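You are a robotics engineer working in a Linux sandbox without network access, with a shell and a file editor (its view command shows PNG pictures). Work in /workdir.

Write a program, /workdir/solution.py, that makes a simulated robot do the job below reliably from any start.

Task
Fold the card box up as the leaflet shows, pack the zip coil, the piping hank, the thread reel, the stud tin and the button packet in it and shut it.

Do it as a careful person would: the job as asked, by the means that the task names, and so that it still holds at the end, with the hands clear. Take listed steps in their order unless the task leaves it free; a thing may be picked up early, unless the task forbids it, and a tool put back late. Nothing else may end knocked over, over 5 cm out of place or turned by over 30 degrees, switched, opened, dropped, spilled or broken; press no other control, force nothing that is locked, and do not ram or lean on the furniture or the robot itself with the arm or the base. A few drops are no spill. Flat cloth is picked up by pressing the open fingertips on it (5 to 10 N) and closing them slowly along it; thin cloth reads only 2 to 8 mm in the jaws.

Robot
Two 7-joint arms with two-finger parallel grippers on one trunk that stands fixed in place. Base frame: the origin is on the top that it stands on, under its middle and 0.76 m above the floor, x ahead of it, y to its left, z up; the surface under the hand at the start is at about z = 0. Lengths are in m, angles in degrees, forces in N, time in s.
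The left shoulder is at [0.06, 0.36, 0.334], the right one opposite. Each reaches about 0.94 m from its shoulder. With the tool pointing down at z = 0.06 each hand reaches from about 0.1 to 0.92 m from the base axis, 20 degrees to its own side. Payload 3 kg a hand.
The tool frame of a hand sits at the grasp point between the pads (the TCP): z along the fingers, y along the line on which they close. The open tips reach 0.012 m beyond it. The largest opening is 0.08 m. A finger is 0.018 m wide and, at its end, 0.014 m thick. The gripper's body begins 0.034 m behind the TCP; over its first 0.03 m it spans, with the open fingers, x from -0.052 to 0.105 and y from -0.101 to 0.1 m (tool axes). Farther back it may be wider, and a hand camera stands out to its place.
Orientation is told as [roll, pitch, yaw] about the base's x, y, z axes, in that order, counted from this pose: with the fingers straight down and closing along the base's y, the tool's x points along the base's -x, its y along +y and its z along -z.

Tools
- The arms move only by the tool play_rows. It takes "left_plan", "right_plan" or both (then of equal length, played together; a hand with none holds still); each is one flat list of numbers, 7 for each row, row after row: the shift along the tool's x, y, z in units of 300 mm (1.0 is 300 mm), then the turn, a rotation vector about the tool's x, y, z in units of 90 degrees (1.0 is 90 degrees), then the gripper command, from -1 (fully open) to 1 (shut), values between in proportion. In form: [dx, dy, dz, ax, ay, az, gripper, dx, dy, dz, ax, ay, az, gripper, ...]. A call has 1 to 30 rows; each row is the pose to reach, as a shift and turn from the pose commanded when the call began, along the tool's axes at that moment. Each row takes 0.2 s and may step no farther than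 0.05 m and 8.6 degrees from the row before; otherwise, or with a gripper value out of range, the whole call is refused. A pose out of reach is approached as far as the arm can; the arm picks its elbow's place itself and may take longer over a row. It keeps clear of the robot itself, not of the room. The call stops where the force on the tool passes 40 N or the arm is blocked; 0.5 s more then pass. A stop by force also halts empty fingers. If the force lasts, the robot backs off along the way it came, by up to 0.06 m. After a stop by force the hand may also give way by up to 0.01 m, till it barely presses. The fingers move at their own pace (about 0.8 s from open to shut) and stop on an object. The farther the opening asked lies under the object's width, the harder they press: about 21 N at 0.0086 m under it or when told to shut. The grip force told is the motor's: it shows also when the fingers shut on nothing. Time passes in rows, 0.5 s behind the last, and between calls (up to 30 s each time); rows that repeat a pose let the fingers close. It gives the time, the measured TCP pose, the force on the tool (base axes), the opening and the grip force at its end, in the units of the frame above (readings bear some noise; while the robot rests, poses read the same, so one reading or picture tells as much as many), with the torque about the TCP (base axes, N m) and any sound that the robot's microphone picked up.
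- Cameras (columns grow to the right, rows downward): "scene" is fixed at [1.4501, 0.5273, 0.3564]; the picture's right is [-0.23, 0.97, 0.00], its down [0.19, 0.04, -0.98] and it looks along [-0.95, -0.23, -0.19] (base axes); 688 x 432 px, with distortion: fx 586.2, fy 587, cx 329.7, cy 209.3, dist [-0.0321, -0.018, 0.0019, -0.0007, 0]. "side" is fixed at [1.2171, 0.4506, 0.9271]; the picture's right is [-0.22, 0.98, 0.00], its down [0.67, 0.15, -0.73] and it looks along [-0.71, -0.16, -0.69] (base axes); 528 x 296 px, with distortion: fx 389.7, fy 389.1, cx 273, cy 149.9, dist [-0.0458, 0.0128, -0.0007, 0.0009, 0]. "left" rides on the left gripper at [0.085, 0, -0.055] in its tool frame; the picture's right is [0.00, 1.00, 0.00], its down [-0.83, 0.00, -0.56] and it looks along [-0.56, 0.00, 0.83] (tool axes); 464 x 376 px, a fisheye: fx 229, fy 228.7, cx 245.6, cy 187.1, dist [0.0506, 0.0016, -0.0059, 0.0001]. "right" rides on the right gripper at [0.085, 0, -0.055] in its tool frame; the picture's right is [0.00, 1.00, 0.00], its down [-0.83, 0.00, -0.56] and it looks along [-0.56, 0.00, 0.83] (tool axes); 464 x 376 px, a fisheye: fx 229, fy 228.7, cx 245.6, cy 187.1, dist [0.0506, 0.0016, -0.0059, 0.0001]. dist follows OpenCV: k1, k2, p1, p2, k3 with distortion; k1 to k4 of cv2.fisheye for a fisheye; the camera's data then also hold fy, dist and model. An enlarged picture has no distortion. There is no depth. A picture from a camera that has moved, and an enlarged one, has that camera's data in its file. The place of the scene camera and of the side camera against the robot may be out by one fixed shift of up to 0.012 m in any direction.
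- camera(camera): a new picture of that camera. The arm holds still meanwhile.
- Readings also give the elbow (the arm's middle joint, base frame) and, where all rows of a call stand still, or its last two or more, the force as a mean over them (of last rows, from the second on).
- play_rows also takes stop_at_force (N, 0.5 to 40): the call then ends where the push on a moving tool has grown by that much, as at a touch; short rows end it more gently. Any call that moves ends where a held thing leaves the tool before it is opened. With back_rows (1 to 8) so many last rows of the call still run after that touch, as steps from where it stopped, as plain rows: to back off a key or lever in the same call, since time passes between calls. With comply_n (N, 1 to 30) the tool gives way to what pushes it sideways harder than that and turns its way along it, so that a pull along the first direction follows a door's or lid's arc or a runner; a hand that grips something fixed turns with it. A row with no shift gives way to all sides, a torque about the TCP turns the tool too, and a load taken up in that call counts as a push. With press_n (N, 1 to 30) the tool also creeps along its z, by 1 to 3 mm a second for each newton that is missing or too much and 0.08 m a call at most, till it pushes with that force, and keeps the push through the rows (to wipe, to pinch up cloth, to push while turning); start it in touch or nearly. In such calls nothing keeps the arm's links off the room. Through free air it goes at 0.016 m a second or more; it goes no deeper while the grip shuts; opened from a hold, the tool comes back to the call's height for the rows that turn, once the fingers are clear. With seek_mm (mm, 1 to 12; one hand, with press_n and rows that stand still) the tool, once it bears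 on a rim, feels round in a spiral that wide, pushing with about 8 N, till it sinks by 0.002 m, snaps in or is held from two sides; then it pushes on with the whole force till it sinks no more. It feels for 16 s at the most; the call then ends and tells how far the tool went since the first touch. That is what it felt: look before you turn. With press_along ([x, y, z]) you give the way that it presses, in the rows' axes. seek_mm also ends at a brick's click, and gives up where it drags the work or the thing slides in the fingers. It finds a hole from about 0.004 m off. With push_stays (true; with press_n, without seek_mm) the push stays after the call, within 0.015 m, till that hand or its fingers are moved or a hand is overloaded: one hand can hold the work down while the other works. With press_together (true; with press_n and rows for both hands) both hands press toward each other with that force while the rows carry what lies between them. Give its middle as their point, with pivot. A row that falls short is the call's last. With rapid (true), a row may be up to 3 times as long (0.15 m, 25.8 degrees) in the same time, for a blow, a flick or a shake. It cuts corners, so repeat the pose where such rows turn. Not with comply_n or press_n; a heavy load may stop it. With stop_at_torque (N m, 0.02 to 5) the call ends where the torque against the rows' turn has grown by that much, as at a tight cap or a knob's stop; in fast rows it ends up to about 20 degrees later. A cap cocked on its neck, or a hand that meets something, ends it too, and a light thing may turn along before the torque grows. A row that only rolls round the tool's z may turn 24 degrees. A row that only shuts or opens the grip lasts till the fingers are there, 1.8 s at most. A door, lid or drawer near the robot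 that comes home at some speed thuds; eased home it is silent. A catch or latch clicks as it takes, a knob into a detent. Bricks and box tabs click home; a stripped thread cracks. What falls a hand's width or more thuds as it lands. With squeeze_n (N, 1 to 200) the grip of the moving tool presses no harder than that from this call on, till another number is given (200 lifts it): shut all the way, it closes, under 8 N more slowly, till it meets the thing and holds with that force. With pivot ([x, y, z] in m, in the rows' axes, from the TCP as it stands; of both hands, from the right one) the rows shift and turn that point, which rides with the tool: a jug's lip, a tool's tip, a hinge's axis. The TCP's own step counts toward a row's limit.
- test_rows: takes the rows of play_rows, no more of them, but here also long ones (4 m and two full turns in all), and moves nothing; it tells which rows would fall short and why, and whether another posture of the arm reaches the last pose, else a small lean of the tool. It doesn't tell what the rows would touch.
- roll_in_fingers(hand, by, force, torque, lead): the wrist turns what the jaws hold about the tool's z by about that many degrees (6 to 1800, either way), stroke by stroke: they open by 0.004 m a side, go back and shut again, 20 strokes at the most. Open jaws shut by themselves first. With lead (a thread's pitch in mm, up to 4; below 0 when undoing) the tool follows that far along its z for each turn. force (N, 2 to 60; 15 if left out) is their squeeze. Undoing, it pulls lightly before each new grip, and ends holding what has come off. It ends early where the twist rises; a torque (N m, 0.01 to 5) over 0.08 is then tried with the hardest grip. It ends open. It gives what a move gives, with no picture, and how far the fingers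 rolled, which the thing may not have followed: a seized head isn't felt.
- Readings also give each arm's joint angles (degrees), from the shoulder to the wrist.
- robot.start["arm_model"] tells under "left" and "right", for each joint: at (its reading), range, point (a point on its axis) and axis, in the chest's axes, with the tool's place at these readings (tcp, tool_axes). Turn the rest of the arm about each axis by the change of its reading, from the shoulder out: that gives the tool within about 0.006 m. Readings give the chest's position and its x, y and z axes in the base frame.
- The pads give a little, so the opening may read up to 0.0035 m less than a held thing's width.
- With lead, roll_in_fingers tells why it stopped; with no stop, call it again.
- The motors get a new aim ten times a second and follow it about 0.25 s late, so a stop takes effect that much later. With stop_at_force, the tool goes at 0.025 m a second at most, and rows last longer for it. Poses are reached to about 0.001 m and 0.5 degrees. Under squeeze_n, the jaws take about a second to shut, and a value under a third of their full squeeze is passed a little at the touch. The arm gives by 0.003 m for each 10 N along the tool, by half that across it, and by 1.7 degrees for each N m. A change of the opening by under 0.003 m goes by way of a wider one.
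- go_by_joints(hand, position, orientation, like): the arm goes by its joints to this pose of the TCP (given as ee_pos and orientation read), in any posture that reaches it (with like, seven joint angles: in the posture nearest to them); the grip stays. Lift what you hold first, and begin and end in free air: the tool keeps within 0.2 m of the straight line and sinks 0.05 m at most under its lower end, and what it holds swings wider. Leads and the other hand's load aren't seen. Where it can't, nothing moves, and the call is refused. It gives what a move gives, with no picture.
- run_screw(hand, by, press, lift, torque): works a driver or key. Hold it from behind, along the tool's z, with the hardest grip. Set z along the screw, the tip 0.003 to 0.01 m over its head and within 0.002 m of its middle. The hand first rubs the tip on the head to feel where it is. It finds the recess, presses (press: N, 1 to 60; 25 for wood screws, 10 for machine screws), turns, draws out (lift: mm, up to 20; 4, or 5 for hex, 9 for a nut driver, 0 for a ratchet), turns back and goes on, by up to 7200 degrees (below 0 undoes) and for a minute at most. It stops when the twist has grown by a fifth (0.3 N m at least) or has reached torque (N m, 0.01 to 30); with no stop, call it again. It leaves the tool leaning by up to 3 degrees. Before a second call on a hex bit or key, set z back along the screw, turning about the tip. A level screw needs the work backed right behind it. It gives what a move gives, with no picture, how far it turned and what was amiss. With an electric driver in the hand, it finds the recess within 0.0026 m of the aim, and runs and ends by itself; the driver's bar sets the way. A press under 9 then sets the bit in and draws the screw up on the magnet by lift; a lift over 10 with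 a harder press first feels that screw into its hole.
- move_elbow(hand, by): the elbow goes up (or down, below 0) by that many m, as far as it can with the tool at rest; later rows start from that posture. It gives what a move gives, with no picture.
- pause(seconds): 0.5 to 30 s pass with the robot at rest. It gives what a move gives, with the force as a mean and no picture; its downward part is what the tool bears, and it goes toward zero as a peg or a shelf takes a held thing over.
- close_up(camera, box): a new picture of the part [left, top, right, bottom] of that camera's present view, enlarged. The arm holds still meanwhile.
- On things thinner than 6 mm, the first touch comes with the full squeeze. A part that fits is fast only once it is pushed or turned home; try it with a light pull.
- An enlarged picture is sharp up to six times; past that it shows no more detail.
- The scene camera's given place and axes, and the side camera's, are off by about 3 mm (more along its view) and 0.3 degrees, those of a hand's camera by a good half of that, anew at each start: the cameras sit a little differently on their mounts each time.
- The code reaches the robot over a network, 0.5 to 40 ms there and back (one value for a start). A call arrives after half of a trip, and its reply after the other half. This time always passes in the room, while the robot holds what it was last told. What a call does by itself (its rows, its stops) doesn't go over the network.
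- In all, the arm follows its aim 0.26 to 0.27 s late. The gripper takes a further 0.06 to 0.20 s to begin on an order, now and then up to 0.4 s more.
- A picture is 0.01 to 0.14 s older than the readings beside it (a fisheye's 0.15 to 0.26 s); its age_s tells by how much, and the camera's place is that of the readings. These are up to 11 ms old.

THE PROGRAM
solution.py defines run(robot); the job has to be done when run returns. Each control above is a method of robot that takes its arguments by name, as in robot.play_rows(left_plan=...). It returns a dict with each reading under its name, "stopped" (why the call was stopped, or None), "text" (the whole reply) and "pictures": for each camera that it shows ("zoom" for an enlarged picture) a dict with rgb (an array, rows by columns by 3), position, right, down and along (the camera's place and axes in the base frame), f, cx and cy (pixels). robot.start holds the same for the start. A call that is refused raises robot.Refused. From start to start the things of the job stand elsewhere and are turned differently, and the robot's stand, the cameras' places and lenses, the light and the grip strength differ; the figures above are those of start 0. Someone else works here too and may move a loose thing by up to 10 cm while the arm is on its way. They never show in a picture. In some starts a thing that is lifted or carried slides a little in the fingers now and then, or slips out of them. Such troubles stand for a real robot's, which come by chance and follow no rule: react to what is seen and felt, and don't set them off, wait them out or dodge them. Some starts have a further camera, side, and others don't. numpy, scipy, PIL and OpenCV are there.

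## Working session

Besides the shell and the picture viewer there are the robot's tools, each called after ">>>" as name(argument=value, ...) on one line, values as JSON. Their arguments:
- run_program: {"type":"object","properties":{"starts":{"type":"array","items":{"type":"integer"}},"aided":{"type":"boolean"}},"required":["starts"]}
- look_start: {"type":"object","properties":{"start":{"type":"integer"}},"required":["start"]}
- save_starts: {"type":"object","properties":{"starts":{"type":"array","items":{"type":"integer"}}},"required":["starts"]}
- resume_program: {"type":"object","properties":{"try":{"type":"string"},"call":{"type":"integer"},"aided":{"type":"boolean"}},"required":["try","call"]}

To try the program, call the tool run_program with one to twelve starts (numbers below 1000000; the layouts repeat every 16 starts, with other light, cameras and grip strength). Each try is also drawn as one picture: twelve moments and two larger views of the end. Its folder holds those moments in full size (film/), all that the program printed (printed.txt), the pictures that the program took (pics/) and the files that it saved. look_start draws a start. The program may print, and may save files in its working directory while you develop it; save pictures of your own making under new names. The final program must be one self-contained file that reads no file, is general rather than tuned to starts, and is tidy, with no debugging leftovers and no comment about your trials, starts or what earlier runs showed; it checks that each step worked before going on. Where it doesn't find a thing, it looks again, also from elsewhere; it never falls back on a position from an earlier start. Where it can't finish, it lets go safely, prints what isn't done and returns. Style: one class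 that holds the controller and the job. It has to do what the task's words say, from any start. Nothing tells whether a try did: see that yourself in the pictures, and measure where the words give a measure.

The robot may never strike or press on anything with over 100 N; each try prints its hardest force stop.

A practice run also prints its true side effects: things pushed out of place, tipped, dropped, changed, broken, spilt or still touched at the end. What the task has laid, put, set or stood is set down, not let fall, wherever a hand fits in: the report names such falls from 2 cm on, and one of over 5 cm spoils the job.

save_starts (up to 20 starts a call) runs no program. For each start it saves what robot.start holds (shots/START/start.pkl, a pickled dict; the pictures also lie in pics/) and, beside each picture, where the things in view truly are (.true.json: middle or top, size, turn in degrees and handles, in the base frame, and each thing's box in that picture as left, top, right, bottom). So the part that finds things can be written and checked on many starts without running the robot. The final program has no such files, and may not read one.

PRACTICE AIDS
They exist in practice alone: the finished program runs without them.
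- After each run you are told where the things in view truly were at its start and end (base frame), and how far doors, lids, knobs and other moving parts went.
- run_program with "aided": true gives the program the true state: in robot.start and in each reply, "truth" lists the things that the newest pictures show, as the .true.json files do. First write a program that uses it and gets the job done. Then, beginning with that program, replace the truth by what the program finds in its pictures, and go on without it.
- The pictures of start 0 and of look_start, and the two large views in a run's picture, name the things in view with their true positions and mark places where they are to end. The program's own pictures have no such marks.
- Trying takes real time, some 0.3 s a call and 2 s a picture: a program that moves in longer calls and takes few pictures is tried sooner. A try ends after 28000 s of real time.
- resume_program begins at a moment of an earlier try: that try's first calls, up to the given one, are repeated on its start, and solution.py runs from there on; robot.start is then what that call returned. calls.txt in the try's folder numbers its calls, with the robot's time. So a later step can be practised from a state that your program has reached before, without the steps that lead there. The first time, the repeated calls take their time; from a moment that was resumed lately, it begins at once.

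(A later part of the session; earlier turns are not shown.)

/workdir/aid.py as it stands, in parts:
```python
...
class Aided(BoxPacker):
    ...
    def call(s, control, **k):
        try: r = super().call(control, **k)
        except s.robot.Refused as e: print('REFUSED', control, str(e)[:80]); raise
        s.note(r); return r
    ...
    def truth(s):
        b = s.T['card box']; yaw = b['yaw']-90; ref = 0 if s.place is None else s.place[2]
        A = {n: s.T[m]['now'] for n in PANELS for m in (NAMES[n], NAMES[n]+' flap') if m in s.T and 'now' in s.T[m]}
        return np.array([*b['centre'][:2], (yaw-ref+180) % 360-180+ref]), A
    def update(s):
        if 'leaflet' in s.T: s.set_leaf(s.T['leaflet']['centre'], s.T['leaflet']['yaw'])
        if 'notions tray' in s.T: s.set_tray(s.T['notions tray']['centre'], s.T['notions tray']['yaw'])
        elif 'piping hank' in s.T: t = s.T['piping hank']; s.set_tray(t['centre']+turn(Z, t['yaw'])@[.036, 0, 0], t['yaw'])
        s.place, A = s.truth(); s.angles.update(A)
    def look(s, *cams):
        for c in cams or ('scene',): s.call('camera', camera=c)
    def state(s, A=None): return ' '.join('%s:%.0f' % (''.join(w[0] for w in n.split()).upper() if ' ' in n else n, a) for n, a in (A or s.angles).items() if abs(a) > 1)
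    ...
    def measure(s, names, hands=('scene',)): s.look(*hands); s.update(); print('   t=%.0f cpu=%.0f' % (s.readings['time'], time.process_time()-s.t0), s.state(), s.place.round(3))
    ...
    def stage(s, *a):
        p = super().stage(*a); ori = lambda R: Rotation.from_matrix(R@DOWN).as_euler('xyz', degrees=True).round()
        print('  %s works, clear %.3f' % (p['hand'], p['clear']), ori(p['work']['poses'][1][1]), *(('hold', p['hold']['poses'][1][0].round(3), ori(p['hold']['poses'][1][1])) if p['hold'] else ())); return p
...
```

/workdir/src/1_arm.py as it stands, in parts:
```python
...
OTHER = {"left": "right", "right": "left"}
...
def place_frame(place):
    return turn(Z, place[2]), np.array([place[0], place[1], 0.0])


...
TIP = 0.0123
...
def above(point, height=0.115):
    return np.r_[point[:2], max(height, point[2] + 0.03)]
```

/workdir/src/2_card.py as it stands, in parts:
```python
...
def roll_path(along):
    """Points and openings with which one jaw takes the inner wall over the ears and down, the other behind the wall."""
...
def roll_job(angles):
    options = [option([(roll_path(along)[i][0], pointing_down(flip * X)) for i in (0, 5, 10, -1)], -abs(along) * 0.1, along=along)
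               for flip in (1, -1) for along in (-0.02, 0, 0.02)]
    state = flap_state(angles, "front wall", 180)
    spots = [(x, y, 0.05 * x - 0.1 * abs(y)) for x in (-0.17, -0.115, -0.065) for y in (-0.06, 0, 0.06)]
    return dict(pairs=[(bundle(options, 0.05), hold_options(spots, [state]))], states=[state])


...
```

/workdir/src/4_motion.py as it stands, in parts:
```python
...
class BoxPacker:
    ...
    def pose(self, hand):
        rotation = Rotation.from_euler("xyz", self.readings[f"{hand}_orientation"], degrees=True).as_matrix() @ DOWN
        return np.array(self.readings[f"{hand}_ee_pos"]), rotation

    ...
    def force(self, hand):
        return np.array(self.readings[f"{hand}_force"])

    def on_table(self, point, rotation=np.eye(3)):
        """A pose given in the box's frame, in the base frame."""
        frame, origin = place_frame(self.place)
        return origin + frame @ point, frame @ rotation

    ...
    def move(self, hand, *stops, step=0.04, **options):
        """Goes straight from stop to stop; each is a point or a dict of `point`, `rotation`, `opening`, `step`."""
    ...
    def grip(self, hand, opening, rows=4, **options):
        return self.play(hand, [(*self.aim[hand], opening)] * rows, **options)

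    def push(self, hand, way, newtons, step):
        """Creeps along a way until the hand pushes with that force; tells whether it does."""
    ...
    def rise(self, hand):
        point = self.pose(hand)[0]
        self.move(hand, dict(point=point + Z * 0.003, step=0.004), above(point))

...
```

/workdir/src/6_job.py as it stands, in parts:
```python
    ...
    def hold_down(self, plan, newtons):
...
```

```bash
cd /workdir; cat src/6_job.py src/9_run.py aid.py e.py mk.sh lg.py; cat fake.py
```

```text
    # ----------------------------------------------------------------------------------------------------- folding

    def hold_down(self, plan, newtons):
        hand = OTHER[plan["hand"]]
        spot, facing = plan["hold"]["poses"][1]
        (point, rotation), inside = self.on_table(spot, facing), self.on_table(spot * [1, 0.76, 1])[0]
        self.move(hand, dict(point=above(point), rotation=rotation, opening=0), inside + Z * 0.04, inside + Z * 0.01,
                  dict(point=point + Z * 0.005, step=0.01), dict(point=point + Z * 0.002, step=0.004),
                  dict(point=point - Z * newtons / 8000, step=0.0012), squeeze_n=200)
        return self.push(hand, -Z, newtons, 0.0008)

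    def poke(self, hand, point, rotation, out, newtons):
        """Sets the fingers against a flap's edge with a force; gives how far the aim then lies from `point`."""
        start = point + out * 0.005
        self.move(hand, dict(point=np.r_[start[:2], self.aim[hand][0][2]], rotation=rotation, opening=0), start + Z * 0.008,
                  dict(point=point + out * 0.004, step=0.003), squeeze_n=200)
        self.move(hand, self.aim[hand][0] + Z * (point - self.pose(hand)[0])[2] - out * 0.005, step=0.0008)
        self.push(hand, -out, newtons, 0.0005)
        return self.aim[hand][0] - point

    def flap_stops(self, plan, name, angles):
        return [dict(zip(("point", "rotation"), self.on_table(*flap_pose(self.angles, name, plan["work"]["style"], a)))) for a in angles]

    def crack_flap(self, plan, name):
        """Lifts a flat flap by friction on its edge, far enough for it to keep a gap that a finger can get under."""
        hand, out = plan["hand"], place_frame(self.place)[0] @ crease(name, self.angles)[2]
        newtons, top, bow = (14, 28, 0.007) if name in CHAINS else (12.5, 31, 0.002)
        angles = np.linspace(self.angles[name], top, 13)
        stops = self.flap_stops(plan, name, angles)
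        offset = self.poke(hand, stops[0]["point"], stops[0]["rotation"], out, newtons)
        self.move(hand, *[stop["point"] + offset - out * bow * k * k for stop, k in zip(stops, np.linspace(0, 1, 13))][1:])
        print('   crack', (self.force(hand) @ out).round(1))
        self.move(hand, self.aim[hand][0] + out * 0.032, step=0.008)

    def fold_flap(self, name, goal, make_job, ahead=()):
        """Breaks a flat flap's crease with a small lift, then gets behind its edge and folds it over."""
        plan = self.stage(make_job, ahead)
        hand, out = plan["hand"], place_frame(self.place)[0] @ crease(name, self.angles)[2]
        self.hold_down(plan, 27)
        for _ in range(5):
            if edge_height(name, self.angles[name]) > 0.002:
                break
            self.crack_flap(plan, name)
            self.measure([name], [hand])
            if name in CHAINS:
                self.angles[name] += 0.52 * self.angles["wall top"] + 0.46 * self.angles["inner wall"]
        start = self.angles[name]
        angles = np.r_[np.arange(start, 64, 3.5), np.arange(max(64, start + 3), goal, 6), goal]
        stops = self.flap_stops(plan, name, angles)
        offset = self.poke(hand, stops[0]["point"], stops[0]["rotation"], out, (4.5 if name in CHAINS else 6) * (start < 25))
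        for stop, a in zip(stops, angles):
            stop["point"] += offset * np.interp(a, [64, 90], [1, 0]) - out * np.interp(a - start, [0, 20, 35, 60], [0, 0.0015, 0.0015, 0])
        self.move(hand, *[stop for stop, a in zip(stops[1:], angles[1:]) if a < 134], step=0.012)
        if goal > 134:
            self.move(hand, *[stop for stop, a in zip(stops, angles) if a >= 134], step=0.0013)
        self.peak(plan)
        here = self.pose(hand)[0]
        back = [stop for stop, a in zip(stops, angles) if a > 55 and (a < 134 or stop["point"][2] > here[2])][::-2]
        clear = back[-1]["point"] + out * (0.3 * reach_of(name) if name in CHAINS else 0.008)
        self.move(hand, *back, clear, above(clear))
        self.rise(OTHER[hand])
        self.measure([name, *CHAINS.get(name, ())])

    def fold_ear(self, name, goal, ahead=()):
        plan = self.stage(lambda: ear_job(self.angles, name, goal), ahead)
        hand, style = plan["hand"], plan["work"]["style"]
        self.hold_down(plan, 12)
        angles = np.r_[np.linspace(self.angles[name], goal, 22), np.linspace(goal, 92, 9)]
        stops = [dict(zip(("point", "rotation"), self.on_table(*ear_pose(self.angles, name, style, a)))) for a in angles]
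        self.move(hand, dict(stops[0], point=above(stops[0]["point"]), opening=0.06), stops[0], step=0.025, squeeze_n=200)
        self.grip(hand, 0, 5)
        print('   pinch', self.readings[f"{hand}_grip_width"], self.force(hand))
        self.move(hand, *stops[1:23])
        self.peak(plan)
        self.move(hand, *stops[23:])
        self.grip(hand, 0.03, 3)
        self.rise(hand)
        self.rise(OTHER[hand])
        self.measure([name, PANELS[name][0]])

    def roll_front(self):
        plan = self.stage(lambda: roll_job(self.angles))
        hand, along, rotation = plan["hand"], plan["work"]["along"], self.on_table(*plan["work"]["poses"][0])[1]
        self.hold_down(plan, 18)
        path = [dict(point=self.on_table(point)[0], opening=width) for point, width in roll_path(along)]
        self.move(hand, dict(path[0], point=above(path[0]["point"]), rotation=rotation), path[0], step=0.025, squeeze_n=200)
        self.move(hand, *path[1:6], step=0.012)
        self.move(hand, *path[6:13], step=0.005)
        self.peak(plan)
        for stop in path[13:]:
            if not self.move(hand, stop, step=0.003) and ("left the tool" not in self.readings["stopped"] or not self.move(hand, stop, step=0.003)):
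                break
        self.peak(plan)
        self.grip(hand, 0.012, 3)
        for newtons in (12, 22, 30):
            self.push(hand, -Z, newtons, 0.001)
            print(self.pose(hand)[0].round(4))
            self.peak(plan)
        self.grip(hand, 0, 4)
        self.peak(plan)
        self.grip(hand, 0.03, 3)
        self.rise(hand)
        self.rise(OTHER[hand])
        self.measure(["front wall", "wall top", "inner wall"])

    def side_job(self, name, goal):
        spots = [(back, aside, -0.3 * abs(aside) - 0.03 * back) for back in (0.1, 0.135, 0.168) for aside in (0,)]
        return lambda: flap_job(self.angles, name, goal, (-0.055, 0, 0.055), spots)

    def wing_job(self, name, goal):
        spots = [(back, aside, -0.3 * abs(aside) - 0.03 * back) for back in (0.1, 0.13, 0.16) for aside in (-0.015, 0, 0.015)]
        return lambda: flap_job(self.angles, name, goal, (0,), spots)

    def tuck_job(self, goal):
        spots = [(back, 0, -0.03 * back) for back in (0.09, 0.115, 0.14)]
        return lambda: flap_job(self.angles, "tuck", goal, (-0.05, 0, 0.05), spots)

    def wall_job(self, name, goal):
        backs = (0.125, 0.145, 0.16)
        spots = [(back, aside, -0.2 * abs(aside) - 0.1 * (back - 0.1)) for back in backs for aside in (-0.02, 0, 0.02)]
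        return lambda: flap_job(self.angles, name, goal, (-0.055, 0, 0.055), spots)


def run(robot):
    BoxPacker(robot).run()
import json, time
NAMES = {n: 'card box ' + n.replace('wing', 'lid wing') for n in PANELS}
class Aided(BoxPacker):
    def __init__(s, robot):
        s.T = {}; s.log = []; s.t0 = time.process_time(); super().__init__(robot); s.note(robot.start); s.table_edge = .43; s.set_tray((.68, .25), 0)
    def note(s, r):
        s.log.append({k: v for k, v in r.items() if k.startswith(('left_', 'right_')) or k == 'time'})
        tr = r.get('truth')
        for t in (tr['things'] if isinstance(tr, dict) else tr or []): s.T[t['name']] = t
        for l in r.get('text', '').split('\n'):
            if 'out of reach' in l or 'heard' in l or 'sound' in l or 'click' in l: print('!!', l[:170])
        if r.get('stopped'): print('STOP', r['stopped'][:75])
    def call(s, control, **k):
        try: r = super().call(control, **k)
        except s.robot.Refused as e: print('REFUSED', control, str(e)[:80]); raise
        s.note(r); return r
    def set_tray(s, c, yaw): s.tray = (turn(Z, yaw), np.array([*c[:2], 0.]), np.array([-.08, -.135, -.05]), np.array([.08, .135, .033]))
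    def set_leaf(s, c, yaw):
        a = np.radians(yaw); e = np.array([np.cos(a), np.sin(a), 0]); n = np.array([np.sin(a), -np.cos(a), 0]); up = Z*np.cos(.52)-n*np.sin(.52); o = np.array([*c[:2], 0])+n*.0965
        s.leaflet = (np.stack([e, up, np.cross(e, up)], 1), o, np.array([-.21, 0, -.004]), np.array([.21, .305, .004]))
        s.leaflet_foot = (np.stack([e, -n, Z], 1), o, np.array([-.21, 0, -1]), np.array([.21, .19, 1]))
    def truth(s):
        b = s.T['card box']; yaw = b['yaw']-90; ref = 0 if s.place is None else s.place[2]
        A = {n: s.T[m]['now'] for n in PANELS for m in (NAMES[n], NAMES[n]+' flap') if m in s.T and 'now' in s.T[m]}
        return np.array([*b['centre'][:2], (yaw-ref+180) % 360-180+ref]), A
    def update(s):
        if 'leaflet' in s.T: s.set_leaf(s.T['leaflet']['centre'], s.T['leaflet']['yaw'])
        if 'notions tray' in s.T: s.set_tray(s.T['notions tray']['centre'], s.T['notions tray']['yaw'])
        elif 'piping hank' in s.T: t = s.T['piping hank']; s.set_tray(t['centre']+turn(Z, t['yaw'])@[.036, 0, 0], t['yaw'])
        s.place, A = s.truth(); s.angles.update(A)
    def look(s, *cams):
        for c in cams or ('scene',): s.call('camera', camera=c)
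    def state(s, A=None): return ' '.join('%s:%.0f' % (''.join(w[0] for w in n.split()).upper() if ' ' in n else n, a) for n, a in (A or s.angles).items() if abs(a) > 1)
    def locate_box(s): s.look(); s.update(); print('   at', s.place.round(3))
    def confirm_place(s): return True
    def measure(s, names, hands=('scene',)): s.look(*hands); s.update(); print('   t=%.0f cpu=%.0f' % (s.readings['time'], time.process_time()-s.t0), s.state(), s.place.round(3))
    def peak(s, plan):
        s.look(plan['hand'], 'scene'); F = place_frame(s.place)[0].T; h = plan['hand']
        print('   peak F', (F@s.force(h)).round(1), 'H', (F@s.force(OTHER[h])).round(1), 'w', s.readings[h+'_grip_width'], s.state(s.truth()[1]))
    def stage(s, *a):
        p = super().stage(*a); ori = lambda R: Rotation.from_matrix(R@DOWN).as_euler('xyz', degrees=True).round()
        print('  %s works, clear %.3f' % (p['hand'], p['clear']), ori(p['work']['poses'][1][1]), *(('hold', p['hold']['poses'][1][0].round(3), ori(p['hold']['poses'][1][1])) if p['hold'] else ())); return p
    def slide_box(s, way): print('  slide', way[0].round(3), '->', way[-1].round(3), 'room %.3f' % s.room_for_box(way, card_rim(s.angles)).min(), 'cpu=%.0f' % (time.process_time()-s.t0)); super().slide_box(way)
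def run(robot):
    b = Aided(robot)
    try: b.locate_box(); print(b.state()); job(b)
    finally: json.dump(b.log, open('log.json', 'w'), default=list)
def job(b):
    for n in ('left side', 'right side'):
        if b.angles[n] < 55: print(n); b.fold_flap(n, 176, b.side_job(n, 176), [b.side_job('right side', 176)] if n == 'left side' else [])
    for n in ('left front ear', 'right front ear'):
        if b.angles[n] < 55: print(n); b.fold_ear(n, 150, [lambda: ear_job(b.angles, 'right front ear', 150)] if n[0] == 'l' else [])
    if b.angles['front wall'] < 30: print('front'); b.fold_flap('front wall', 115, b.wall_job('front wall', 115), [lambda: roll_job(b.angles)])
    if b.angles['inner wall'] < 80: print('roll'); b.roll_front()
    if not FULL: return
    for n in ('left back ear', 'right back ear'): print(n); b.fold_ear(n, 150)
    for n in ('left wing', 'right wing'): print(n); b.fold_flap(n, 170, b.wing_job(n, 170))
    print('tuck'); b.fold_flap('tuck', 170, b.tuck_job(170))
    print('back'); b.fold_flap('back wall', 140, b.wall_job('back wall', 140))
FULL = False
#!/bin/sh
cat src/[1-8]*.py aid.py "$1" > solution.py
import json,sys,numpy as np
d,a,b=sys.argv[1],float(sys.argv[2]),float(sys.argv[3]); yaw=np.radians(float(sys.argv[4])) if len(sys.argv)>4 else 0
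c=np.array([float(x) for x in sys.argv[5:7]]+[0]) if len(sys.argv)>6 else np.zeros(3)
F=np.array([[np.cos(yaw),np.sin(yaw),0],[-np.sin(yaw),np.cos(yaw),0],[0,0,1]])
for i,r in enumerate(json.load(open(f'runs/{d}/log.json'))):
    if 'left_ee_pos' in r and a<=r.get('time',-1)<=b: print(i,'%.1f'%r['time'],*[x for h in('left','right') for x in (h[0],(1000*F@(r[h+'_ee_pos']-c)).round(1),(F@r[h+'_force']).round(1),round(r[h+'_grip_width']*1000,1))])
"""python3 fake.py N : dry-runs solution.py (kinematics only)"""
import pickle,json,glob,sys,time,numpy as np
import solution as S
from solution import Rotation as Rot
def o2R(o): return Rot.from_euler('xyz',o,degrees=True).as_matrix()@S.DOWN
class Fake:
    class Refused(Exception): pass
    def __init__(s,i):
        s.start=pickle.load(open(f'shots/{i}/start.pkl','rb')); T={}
        for f in glob.glob(f'shots/{i}/pics/*.true.json'):
            for t in json.load(open(f))['things']: T[t['name']]=t
        s.start['truth']=list(T.values()); s.st={k:v for k,v in s.start.items() if k!='truth'}; s.st['stopped']=None; s.st['text']=''; s.n=0
    def go_by_joints(s,hand,position,orientation,like=None):
        s.st['time']+=1.2+np.abs(np.array(like)-s.st[hand+'_joint angles']).max()/45
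        s.st.update({hand+'_ee_pos':position,hand+'_orientation':orientation,hand+'_joint angles':like}); return dict(s.st)
    def play_rows(s,**k):
        for h in S.HANDS:
            if h+'_plan' not in k: continue
            rows=np.array(k[h+'_plan']).reshape(-1,7); assert 0<len(rows)<=30 and np.isfinite(rows).all() and np.abs(rows[:,6]).max()<=1
            d=np.diff(np.vstack([np.zeros(7),rows]),axis=0); assert np.linalg.norm(d[:,:3],axis=1).max()*.3<=.05 and np.linalg.norm(d[:,3:6],axis=1).max()*90<=8.6,'step too long'
            p=np.array(s.st[h+'_ee_pos']); R=o2R(s.st[h+'_orientation']); q=np.radians(S.SIGNS[h]*s.st[h+'_joint angles']+S.OFFSETS)[None]
            for r in rows[(len(rows)-1)%3::3]:
                P=p+R@r[:3]*.3; Q=R@Rot.from_rotvec(r[3:6]*np.pi/2).as_matrix(); q,e=S.follow(h,q,P[None],Q[None])
            if e>.002 or (q<S.LIMITS[h][0]).any() or (q>S.LIMITS[h][1]).any(): print('FAKE out of reach',h,e,np.degrees(q).round())
            w=(1-rows[-1,6])*.04; w=.074 if abs(w-.066)<1e-6 else max(w,.003)
            s.st.update({h+'_ee_pos':P.tolist(),h+'_orientation':Rot.from_matrix(Q@S.DOWN).as_euler('xyz',degrees=True).tolist(),h+'_joint angles':S.SIGNS[h]*(np.degrees(q[0])-S.OFFSETS),h+'_grip_width':w})
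        s.st['time']+=len(rows)*.2+.5; return dict(s.st)
    def camera(s,**k): return dict(s.st)
    close_up=pause=camera
A=S.Aided; up=A.update
def update(s):
    if s.place is None: up(s)
A.update=update; A.peak=lambda s,p:None; A.push=lambda s,*a:True
def measure(s,names,hands=None):
    n=names[0]
    if hands: s.angles[n]=8 if n not in S.CHAINS else 4; return
    if n=='front wall' and s.angles[n]>30: s.angles.update({k:90 for k in ('front wall','wall top','inner wall','left side','right side','left front ear','right front ear')})
    else: s.angles.update({'front wall':{n:44,'wall top':5,'inner wall':0},'back wall':{n:44,'lid':22}}.get(n,{n:86 if 'side' in n else 80}))
    print('   t=%.0f cpu=%.0f'%(s.readings['time'],time.process_time()-s.t0),s.place.round(3))
A.measure=measure
if __name__=='__main__':
    S.FULL=len(sys.argv)>2; S.run(Fake(int(sys.argv[1])))
```

```bash
cd /workdir; ls runs | tail -12; ls runs/047_start13 runs/047_start13/film runs/047_start13/pics | head -100; cat runs/047_start13/printed.txt | tail -60; ls w | head -50
```

```text
043_start0
043_start11
043_start4
044_start0
044_start11
044_start4
045_start11
046_start11
046_start13
046_start4
047_start13
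047_start4
runs/047_start13:
calls.txt
film
film.png
log.json
pics
printed.txt
solution.py

runs/047_start13/film:
00_0s.png
01_17s.png
02_50s.png
03_67s.png
04_91s.png
05_125s.png
06_152s.png
07_188s.png
08_226s.png
09_268s.png
10_294s.png
11_300s.png

runs/047_start13/pics:
000_left.json
000_left.png
000_right.json
000_right.png
000_scene.json
000_scene.png
000_side.json
000_side.png
001_scene.json
001_scene.png
014_scene.json
014_scene.png
027_right.json
027_right.png
037_right.json
037_right.png
038_scene.json
038_scene.png
041_scene.json
041_scene.png
058_left.json
058_left.png
068_left.json
068_left.png
069_scene.json
069_scene.png
072_scene.json
072_scene.png
084_scene.json
084_scene.png
095_right.json
095_right.png
096_scene.json
096_scene.png
101_scene.json
101_scene.png
112_right.json
112_right.png
113_scene.json
113_scene.png
118_scene.json
118_scene.png
132_right.json
132_right.png
137_right.json
137_right.png
138_scene.json
138_scene.png
141_scene.json
141_scene.png
151_scene.json
151_scene.png
160_right.json
160_right.png
161_scene.json
161_scene.png
168_right.json
168_right.png
169_scene.json
169_scene.png
172_right.json
172_right.png
173_scene.json
173_scene.png
175_right.json
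175_right.png
176_scene.json
176_scene.png
179_right.json
179_right.png
180_scene.json
180_scene.png
182_right.json
182_right.png
183_scene.json
183_scene.png
   at [0.302 0.236 3.   ]

left side
  slide [0.302 0.236 3.   ] -> [  0.315   0.28  -42.   ] room 0.009 cpu=4
STOP stopped in row 6 (right hand): the held thing left the tool; the commanded 
   at [  0.296   0.26  -21.   ]
  right works, clear 0.010 [ 0.  0. 90.] hold [-0.055  0.066  0.018] [ 0. 35. 45.]
   crack 14.1
   t=39 cpu=6 LS:8 [  0.297   0.261 -21.   ]
   peak F [  1.6 -17.3  29.3] H [-3.5  5.8 24.3] w 0.0001 LS:159 LFE:-71 LBE:-63
   t=62 cpu=6 LS:90 LFE:-35 LBE:-32 [  0.298   0.261 -21.   ]
right side
  left works, clear 0.018 [-15.   0. -90.] hold [ 0.    -0.062  0.018] [  0. -20.  90.]
   crack 12.0
   t=87 cpu=8 LS:90 LFE:-35 LBE:-32 RS:11 [  0.298   0.262 -21.   ]
   peak F [-8.4 -3.3 37.4] H [ 0.5 -5.2 27. ] w 0.0002 LS:90 LFE:-35 LBE:-32 RS:159 RFE:-63 RBE:-72
   t=110 cpu=8 LS:90 LFE:-35 LBE:-32 RS:90 RFE:-32 RBE:-36 [  0.298   0.262 -21.   ]
left front ear
  slide [  0.298   0.262 -21.   ] -> [  0.375   0.31  -96.   ] room 0.012 cpu=11
   at [  0.375   0.309 -96.   ]
  right works, clear 0.014 [ -4.  -3. 145.] hold [-0.111  0.07   0.018] [  0. -20.   0.]
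   pinch 0.0024 [-0.9  0.7 -0.5]
   peak F [-1.5  0.5  1.8] H [ 3.1 -2.2 15.8] w 0.0024 LS:85 LFE:150 LBE:-34 RS:86 RFE:-32 RBE:-33
   t=162 cpu=11 LS:85 LFE:77 LBE:-34 RS:86 RFE:-32 RBE:-33 [  0.375   0.309 -96.   ]
right front ear
  right works, clear 0.012 [   4.   -3. -148.] hold [-0.111  0.07   0.018] [  0. -20.   0.]
   pinch 0.0025 [1.3 0.2 0.2]
   peak F [-4.1 -0.2 -1.7] H [ 3.7 -0.  13.1] w 0.0025 LS:85 LFE:77 LBE:-34 RS:84 RFE:150 RBE:-32
   t=188 cpu=12 LS:85 LFE:77 LBE:-34 RS:84 RFE:77 RBE:-32 [  0.376   0.309 -96.   ]
front
  right works, clear 0.018 [8. 0. 0.] hold [-0.073 -0.035  0.018] [  0.  35. 135.]
   crack 6.4
   t=217 cpu=14 WT:8 LS:85 LFE:77 LBE:-34 RS:84 RFE:77 RBE:-32 [  0.377   0.312 -96.   ]
   peak F [ 4.  -1.  -0.4] H [-3.1 -1.4 23. ] w 0.0003 FW:91 WT:26 IW:11 LS:82 LFE:96 LBE:-34 RS:84 RFE:95 RBE:-32
   t=231 cpu=14 FW:45 WT:12 IW:3 LS:82 LFE:79 LBE:-34 RS:82 RFE:95 RBE:-32 [  0.377   0.311 -96.   ]
roll
  slide [  0.377   0.311 -96.   ] -> [   0.315    0.325 -120.   ] room 0.015 cpu=18
   at [   0.32     0.323 -120.   ]
  right works, clear 0.010 [  0.   0. -90.] hold [-0.115  0.06   0.018] [  0.  35. 180.]
   peak F [1.  0.1 4.3] H [ 2.1 -0.8 17.9] w 0.0484 FW:90 WT:93 IW:14 LS:82 LFE:94 LBE:-34 RS:90 RFE:92 RBE:-32
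   peak F [-8.6  1.1  6.9] H [ 0.6 -0.8 18. ] w 0.0192 FW:89 WT:90 IW:72 LS:82 LFE:90 LBE:-34 RS:90 RFE:90 RBE:-32
[0.2817 0.2546 0.0337]
   peak F [ 0.2  2.9 14.7] H [-0.  -0.6 17.4] w 0.0175 FW:89 WT:84 IW:82 LS:82 LFE:90 LBE:-34 RS:90 RFE:90 RBE:-32
[0.2817 0.2547 0.0337]
   peak F [ 1.5  2.4 20.9] H [ 0.3  0.1 16.6] w 0.0174 FW:89 WT:83 IW:83 LS:82 LFE:90 LBE:-34 RS:90 RFE:90 RBE:-32
[0.2817 0.2549 0.0336]
   peak F [ 4.3  3.1 29. ] H [ 0.1 -0.3 16.3] w 0.017 FW:90 WT:81 IW:86 LS:82 LFE:90 LBE:-34 RS:90 RFE:90 RBE:-32
   peak F [ 5.2  2.2 30.4] H [ 0.5 -0.2 15.9] w 0.0152 FW:90 WT:75 IW:94 LS:82 LFE:90 LBE:-34 RS:90 RFE:90 RBE:-32
   t=300 cpu=19 FW:51 WT:56 IW:54 LS:90 LFE:87 LBE:-34 RS:90 RFE:87 RBE:-32 [   0.32     0.324 -120.   ]
f0.txt
f9.txt
lay.png
m.png
m0.png
m1.png
o.png
s1.txt
s2.txt
```

View /workdir/start0/pics/000_scene.png

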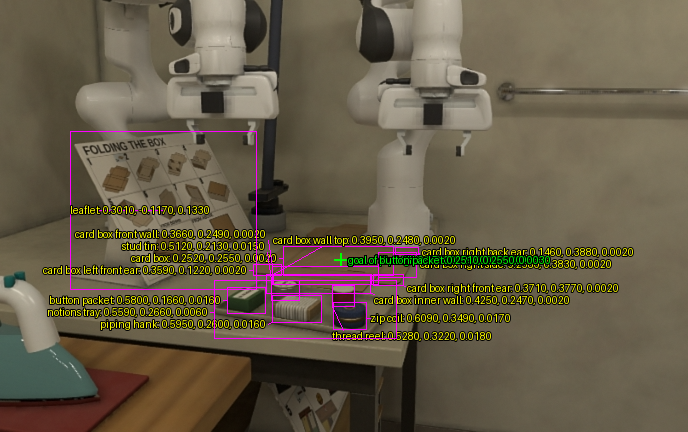

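```bash
cd /workdir; export OMP_NUM_THREADS=1 OPENBLAS_NUM_THREADS=1; cat mont.py; P=runs/047_start13/pics; python3 mont.py 3 1 $P/160_right.png $P/168_right.png $P/172_right.png $P/179_right.png $P/182_right.png $P/183_scene.png; cat runs/047_start13/calls.txt | tail -40
```

```text
import sys,glob
from PIL import Image,ImageDraw
def mont(fs,out,cols=3,scale=1.0):
    ims=[Image.open(f).convert('RGB') for f in fs]
    ims=[m.resize((int(m.width*scale),int(m.height*scale)),Image.LANCZOS) for m in ims]
    w=max(m.width for m in ims);h=max(m.height for m in ims)
    W=Image.new('RGB',(w*cols,h*((len(ims)+cols-1)//cols)))
    for i,m in enumerate(ims):
        ImageDraw.Draw(m).text((3,3),fs[i].split('/')[-1][:-4],fill=(255,255,0))
        W.paste(m,((i%cols)*w,(i//cols)*h))
    W.save(out)
if __name__=='__main__':
    mont(sys.argv[3:],'w/m.png',int(sys.argv[1]),float(sys.argv[2]))
120 248.9 s play_rows
121 251.0 s play_rows
122 253.0 s play_rows
123 254.3 s play_rows
124 254.3 s camera
125 258.9 s go_by_joints
126 261.4 s go_by_joints
127 264.6 s play_rows
128 266.1 s play_rows
129 268.2 s play_rows
130 271.4 s play_rows
131 276.3 s play_rows
132 276.3 s camera
133 276.3 s camera
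134 277.7 s play_rows
135 279.3 s play_rows
136 281.2 s play_rows
137 282.6 s play_rows
138 284.1 s play_rows
139 285.3 s play_rows
140 285.3 s camera
141 285.4 s camera
142 287.3 s play_rows
143 288.7 s play_rows
144 288.7 s camera
145 288.7 s camera
146 289.9 s play_rows
147 289.9 s camera
148 289.9 s camera
149 291.3 s play_rows
150 292.2 s play_rows
151 292.2 s camera
152 292.2 s camera
153 293.6 s play_rows
154 293.6 s camera
155 293.6 s camera
156 296.1 s play_rows
157 298.3 s play_rows
158 300.0 s play_rows
159 300.0 s camera
```

View /workdir/w/m.png

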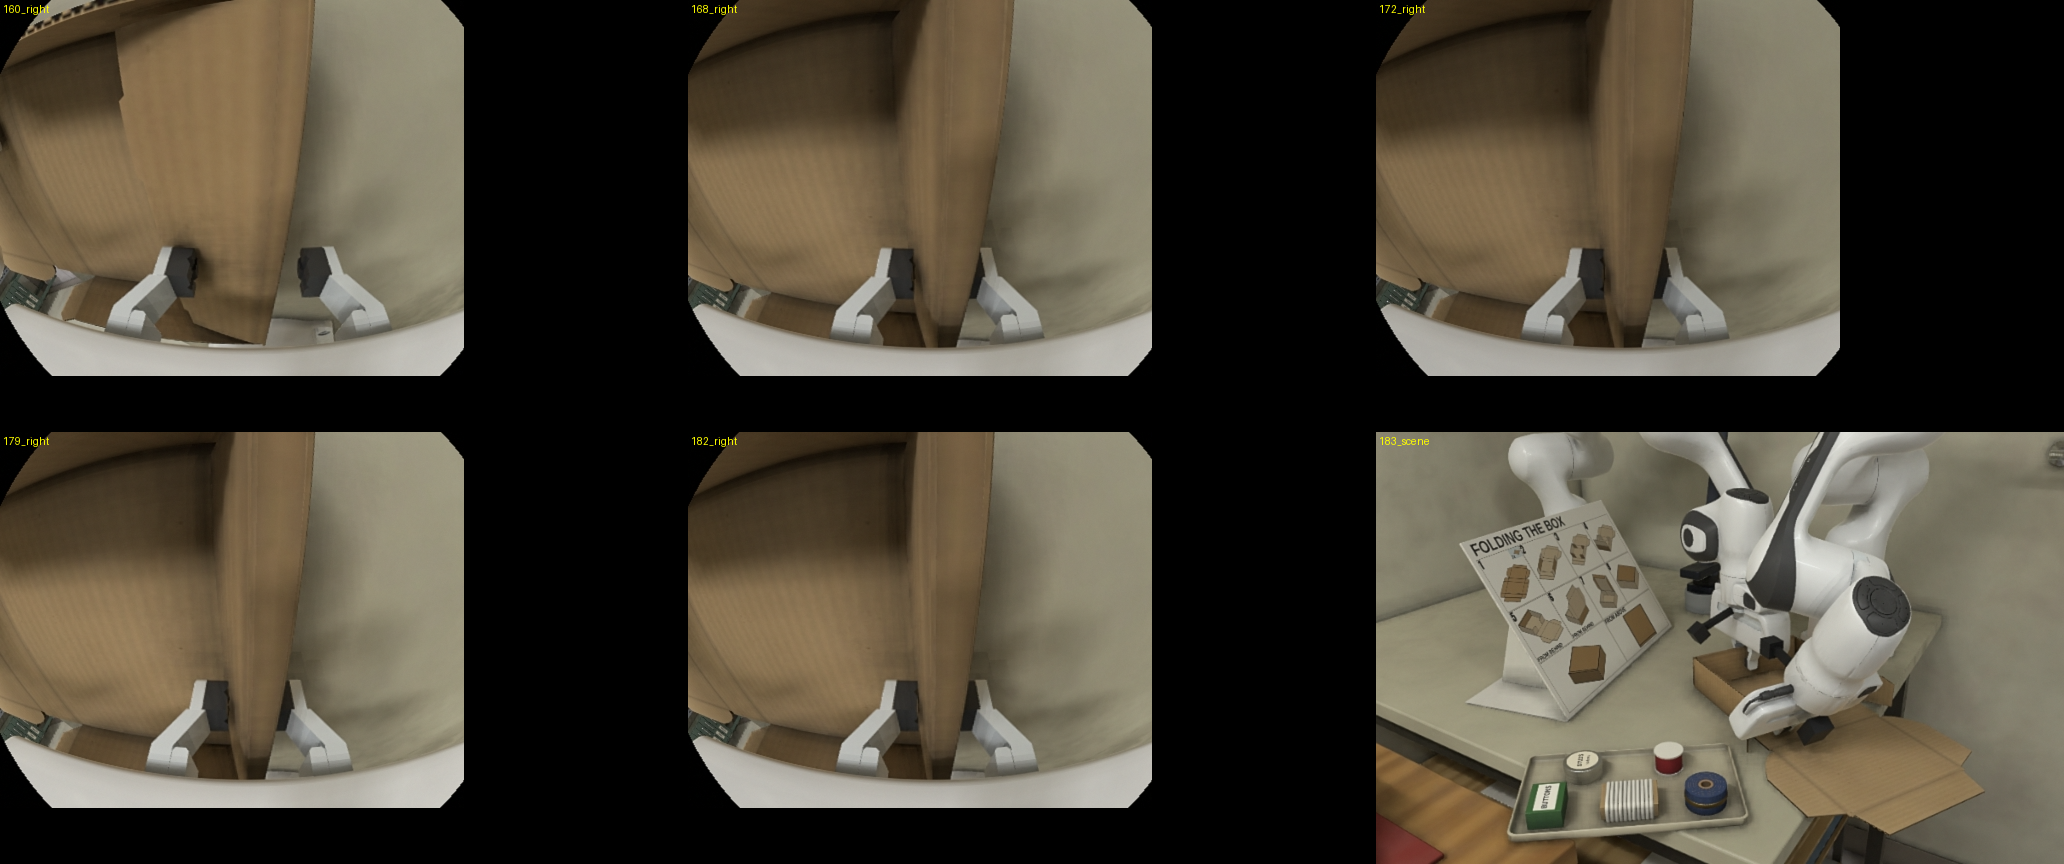

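```bash
cd /workdir; export OMP_NUM_THREADS=1 OPENBLAS_NUM_THREADS=1; cat > e.py <<'EOF'
def job(b):
    b.look('right', 'left'); b.update(); print(b.state())
    plan = b.stage(lambda: roll_job(b.angles))
    hand, along, rotation = plan["hand"], plan["work"]["along"], b.on_table(*plan["work"]["poses"][0])[1]
    b.hold_down(plan, 18)
    def P(x, z, w): return dict(point=b.on_table(np.array([x + w / 2, along * 1000, z]) / 1000 + Z * TIP)[0], opening=w / 1000)
    def pk(tag):
        b.look(hand); F = place_frame(b.place)[0].T; p = F @ (b.pose(hand)[0] - place_frame(b.place)[1]); A = b.truth()[1]
        print(tag, 'F', (F@b.force(hand)).round(1), 'w %.1f' % (1000*b.readings[hand+'_grip_width']), 'u %.1f tipz %.1f' % (p[0]*1000, (p[2]-TIP)*1000), 'A %.0f B %.0f C %.0f' % (A['front wall'], A['wall top'], A['inner wall']), 'S %.0f %.0f' % (A['left side'], A['right side']))
    path = [dict(point=b.on_table(point)[0], opening=width) for point, width in roll_path(along)]
    b.move(hand, dict(path[0], point=above(path[0]["point"]), rotation=rotation), path[0], step=0.025, squeeze_n=200)
    b.move(hand, *path[1:6], step=0.012)
    b.move(hand, *path[6:13], step=0.005); pk('over')
    b.move(hand, P(49, 34, 42), P(50, 24, 40), P(53, 15, 36), step=0.004); pk('low')
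    b.move(hand, P(59, 15, 30), P(64, 15, 24), step=0.003); pk('touch')
    for x, w in ((69, 19), (74, 14), (78.5, 9)):
        b.move(hand, P(x, 15, w), step=0.002); pk('w%d' % w)
    b.grip(hand, 0, 8); pk('full')
    b.call('pause', seconds=3); pk('wait')
    for n in (10, 20, 30):
        b.push(hand, -Z, n, 0.001); pk('press%d' % n)
    b.grip(hand, 0.012, 4); pk('eased')
    b.push(hand, -Z, 30, 0.001); pk('press')
    b.grip(hand, 0.03, 3); b.rise(hand); b.rise(OTHER[hand]); b.measure([], ['scene', hand])
EOF
./mk.sh e.py; grep -n "camera" runs/047_start4/calls.txt | tail -8; tail -12 runs/047_start4/printed.txt
```

```text
134:134 269.5 s camera
136:136 270.9 s camera
137:137 270.9 s camera
139:139 272.2 s camera
140:140 272.2 s camera
142:142 274.8 s camera
143:143 274.8 s camera
147:147 281.8 s camera
  right works, clear 0.011 [ 0.  0. 90.] hold [-0.17   0.06   0.018] [ 0. 35. 45.]
   peak F [12.4 -6.5 26.2] H [-2.3 -0.4 21.2] w 0.0458 FW:92 WT:42 IW:54 LS:82 LFE:102 LBE:-34 RS:83 RFE:105 RBE:-38
STOP stopped in row 4 (right hand): the force on the tool passed its limit at 41
   peak F [ 0.  -0.1  3.6] H [-0.6  0.6  1.6] w 0.0412 FW:90 WT:47 IW:55 LS:82 LFE:94 LBE:-34 RS:83 RFE:94 RBE:-38
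[0.3384 0.1587 0.0666]
   peak F [ 4.8 -1.6 11.8] H [-1.  -1.   1.7] w 0.0164 FW:91 WT:47 IW:68 LS:82 LFE:94 LBE:-34 RS:83 RFE:95 RBE:-40
[0.3384 0.1588 0.0666]
   peak F [ 8.4 -5.5 20.9] H [-1.6  0.3  2.1] w 0.0164 FW:91 WT:47 IW:68 LS:82 LFE:94 LBE:-34 RS:83 RFE:95 RBE:-40
[0.3385 0.1591 0.0665]
   peak F [ 8.9 -7.3 27.8] H [-1.6  0.4  2.1] w 0.0164 FW:91 WT:48 IW:68 LS:82 LFE:94 LBE:-34 RS:83 RFE:95 RBE:-40
   peak F [10.2 -5.9 26.8] H [-1.1  0.   1.5] w 0.0121 FW:91 WT:43 IW:85 LS:82 LFE:93 LBE:-34 RS:83 RFE:93 RBE:-41
   t=282 cpu=13 FW:51 WT:27 IW:47 LS:82 LFE:83 LBE:-34 RS:84 RFE:83 RBE:-39 [  0.28    0.217 -61.   ]
```

>>> resume_program(try="runs/047_start13", call=124, aided=true)

```text
start 13: the program crashed; ended at 254 s after 3 calls; force stops 0; side effects: none; picture: runs/048_start13/film.png
truly, at the start (base frame, m): card box middle [0.302, 0.236, 0.002], turned 93.0 degrees; zip coil middle [0.623, 0.38, 0.017], turned -142.0 degrees; card box inside top [0.3, 0.236, 0.003], turned 93.0 degrees; piping hank middle [0.678, 0.309, 0.016], turned -142.0 degrees; thread reel middle [0.588, 0.302, 0.018], turned -142.0 degrees; stud tin middle [0.657, 0.217, 0.015], turned -142.0 degrees; button packet middle [0.737, 0.234, 0.016], turned -142.0 degrees; leaflet middle [0.381, -0.038, 0.133], turned -167.0 degrees; card box left front ear middle [0.421, 0.114, 0.002], turned to -0.0 degrees (shut 90.0, open 0.0); card box inner wall middle [0.474, 0.245, 0.002], turned to -0.0 degrees (shut 90.0, open 0.0); card box wall top middle [0.445, 0.244, 0.002], turned to -0.0 degrees (shut 90.0, open 0.0); card box left side middle [0.309, 0.108, 0.002], turned to 0.0 degrees (shut 90.0, open 0.0); card box front wall middle [0.415,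 0.242, 0.002], turned to -0.0 degrees (shut 90.0, open 0.0); card box right side middle [0.295, 0.364, 0.002], turned to 0.0 degrees (shut 90.0, open 0.0); card box right front ear middle [0.408, 0.37, 0.002], turned to -0.0 degrees (shut 90.0, open 0.0); card box right back ear middle [0.183, 0.358, 0.002], turned to 0.0 degrees (shut 90.0, open 0.0)
truly, at the end (base frame, m): card box middle [0.299, 0.267, 0.002], turned 66.0 degrees; zip coil middle [0.623, 0.38, 0.017], turned -142.0 degrees; card box inside top [0.298, 0.268, 0.003], turned 66.0 degrees; piping hank middle [0.678, 0.309, 0.016], turned -142.0 degrees; thread reel middle [0.588, 0.302, 0.018], turned -142.0 degrees; stud tin middle [0.657, 0.217, 0.015], turned -142.0 degrees; button packet middle [0.737, 0.234, 0.016], turned -142.0 degrees; card box front wall middle [0.403, 0.221, 0.002], turned to 0.0 degrees (shut 90.0, open 0.0); card box wall top middle [0.43, 0.208, 0.002], turned to 0.0 degrees (shut 90.0, open 0.0); card box inner wall middle [0.457, 0.196, 0.002], turned to 0.0 degrees (shut 90.0, open 0.0); card box right front ear middle [0.455, 0.338, 0.002], turned to 0.1 degrees (shut 90.0, open 0.0); card box left front ear middle [0.349, 0.104, 0.002], turned to 0.1 degrees (shut 90.0, open 0.0); card box right side middle [0.352, 0.384, 0.002], turned to 0.0 degrees (shut 90.0, open 0.0); card box left side middle [0.247, 0.15, 0.002], turned to -0.0 degrees (shut 90.0, open 0.0); card box back wall middle [0.196, 0.314, 0.002], turned to -0.0 degrees (shut 90.0, open 0.0); card box right back ear middle [0.25, 0.43, 0.002], turned to 0.3 degrees (shut 90.0, open 0.0)
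truly, parts that move: card box left front ear turns from 90 (shut) to 0 (open) degrees: -0 at the start, -0 to 0.1 on the way, 0.1 at the end; card box inner wall turns from 90 (shut) to 0 (open) degrees: -0 at the start, -0 to -0 on the way, 0 at the end; card box wall top turns from 90 (shut) to 0 (open) degrees: -0 at the start, -0 to -0 on the way, 0 at the end; card box left side turns from 90 (shut) to 0 (open) degrees: 0 at the start, 0 to 0.1 on the way, -0 at the end; card box front wall turns from 90 (shut) to 0 (open) degrees: -0 at the start, -0 to -0 on the way, 0 at the end; card box right side turns from 90 (shut) to 0 (open) degrees: 0 at the start, -0.1 to 1.3 on the way, 0 at the end; card box right front ear turns from 90 (shut) to 0 (open) degrees: -0 at the start, -0 to 0.1 on the way, 0.1 at the end; card box right back ear turns from 90 (shut) to 0 (open) degrees: 0 at the start, 0 to 0.3 on the way, 0.3 at the end
   at [  0.299   0.267 -24.   ]


Traceback (most recent call last):
  File "solution.py", line 1082, in run
    try: b.locate_box(); print(b.state()); job(b)
                                           ~~~^^^
  File "solution.py", line 1086, in job
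    plan = b.stage(lambda: roll_job(b.angles))
  File "solution.py", line 1077, in stage
    p = super().stage(*a); ori = lambda R: Rotation.from_matrix(R@DOWN).as_euler('xyz', degrees=True).round()
  File "solution.py", line 904, in stage
    plan = self.plan_job(job, self.place) if self.room_for_box(self.place, rim) > 0.001 else None
                                             ~~~~~~~~~~~~~~~~~^^^^^^^^^^^^^^^^^
  File "solution.py", line 596, in room_for_box
    room = np.minimum(block_distance(ground, self.leaflet_foot), block_distance(ground + np.outer(rim[:, 2], Z), self.tray))
                      ~~~~~~~~~~~~~~^^^^^^^^^^^^^^^^^^^^^^^^^^^
  File "solution.py", line 49, in block_distance
    rotation, shift, low, high = block
    ^^^^^^^^^^^^^^^^^^^^^^^^^^
TypeError: cannot unpack non-iterable NoneType object
```

```bash
cd /workdir; cut -c1-150 runs/047_start4/printed.txt | head -32; sed -n 112,134p runs/047_start4/calls.txt | tr '\n' ';'; P=runs/047_start4/pics; ls $P/*.png | tail -12
```

```text
   at [ 0.279  0.179 22.   ]

left side
  right works, clear 0.006 [ 0.  0. 90.] hold [0.055 0.066 0.018] [ 0. 35. 45.]
   crack 13.6
   t=23 cpu=1 LS:8 [ 0.28  0.18 22.  ]
   peak F [-11.7 -11.6  27.6] H [-2.5  5.9 25.6] w 0.0 LS:158 LFE:-61 LBE:-69
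   t=47 cpu=1 LS:89 LFE:-31 LBE:-34 [ 0.28   0.181 23.   ]
right side
  slide [ 0.28   0.181 23.   ] -> [  0.285   0.205 -60.   ] room -0.000 cpu=6
   at [  0.285   0.205 -60.   ]
  left works, clear 0.013 [  8.   0. -90.] hold [ 0.055 -0.062  0.018] [  0. -20.  90.]
   crack 11.0
   t=101 cpu=7 LS:89 LFE:-31 LBE:-34 RS:11 [  0.284   0.205 -60.   ]
   peak F [-8.3  0.  25.9] H [ 3.3 -4.9 26.1] w 0.0 LS:89 LFE:-31 LBE:-34 RS:160 RFE:-73 RBE:-76
   t=125 cpu=7 LS:89 LFE:-31 LBE:-34 RS:90 RFE:-37 RBE:-76 [  0.284   0.206 -60.   ]
left front ear
  right works, clear 0.013 [ -4.  11. 148.] hold [-0.17   0.07   0.018] [ 0. 35. 60.]
   pinch 0.0025 [-1.4 -3.   0.4]
   peak F [ 1.1  2.5 -0.6] H [ 2.5 -2.7 12.4] w 0.003 LS:83 LFE:147 LBE:-34 RS:90 RFE:-37 RBE:-42
   t=157 cpu=8 LS:84 LFE:76 LBE:-34 RS:90 RFE:-37 RBE:-39 [  0.285   0.205 -61.   ]
right front ear
  left works, clear 0.012 [ -4. -11.  38.] hold [-0.048  0.004  0.018] [  0. -20.  60.]
   pinch 0.0027 [-0.2  3.5  3.1]
   peak F [-0.1 -2.4  0.8] H [ 1.5 -1.6 12.6] w 0.0027 LS:84 LFE:76 LBE:-34 RS:84 RFE:147 RBE:-39
   t=195 cpu=9 LS:84 LFE:76 LBE:-34 RS:85 RFE:76 RBE:-39 [  0.284   0.205 -61.   ]
front
  left works, clear 0.007 [0. 0. 0.] hold [-0.074  0.059  0.018] [  0. -20.  90.]
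   crack 7.0
   t=222 cpu=11 WT:7 LS:84 LFE:76 LBE:-34 RS:85 RFE:76 RBE:-39 [  0.283   0.21  -61.   ]
   peak F [ 2.1 -0.8 -0.9] H [-3.4  0.5 20.4] w 0.0 FW:91 WT:26 IW:7 LS:84 LFE:93 LBE:-34 RS:83 RFE:93 RBE:-39
   t=236 cpu=12 FW:44 WT:14 IW:1 LS:84 LFE:78 LBE:-34 RS:83 RFE:79 RBE:-39 [  0.283   0.209 -61.   ]
112 231.6 s camera;113 234.0 s play_rows;114 236.1 s play_rows;115 236.1 s camera;116 239.4 s go_by_joints;117 241.3 s go_by_joints;118 243.0 s go_by_joints;119 245.7 s go_by_joints;120 248.5 s play_rows;121 250.0 s play_rows;122 251.7 s play_rows;123 255.0 s play_rows;124 259.9 s play_rows;125 259.9 s camera;126 259.9 s camera;127 261.5 s play_rows;128 261.5 s camera;129 261.5 s camera;130 267.4 s play_rows;131 268.6 s play_rows;132 269.5 s play_rows;133 269.5 s camera;134 269.5 s camera;runs/047_start4/pics/154_scene.png
runs/047_start4/pics/156_right.png
runs/047_start4/pics/157_scene.png
runs/047_start4/pics/161_right.png
runs/047_start4/pics/162_scene.png
runs/047_start4/pics/164_right.png
runs/047_start4/pics/165_scene.png
runs/047_start4/pics/167_right.png
runs/047_start4/pics/168_scene.png
runs/047_start4/pics/170_right.png
runs/047_start4/pics/171_scene.png
runs/047_start4/pics/175_scene.png
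```

```bash
cd /workdir; export OMP_NUM_THREADS=1 OPENBLAS_NUM_THREADS=1; sed -i 's/A = b.truth()\[1\]$/A = {**b.angles, **b.truth()[1]}/' e.py; ./mk.sh e.py; python3 fake.py 4 2>&1 | tail -4
```

```text
  File "/workdir/fake.py", line 35, in measure
    n=names[0]
      ~~~~~^^^
IndexError: list index out of range
```

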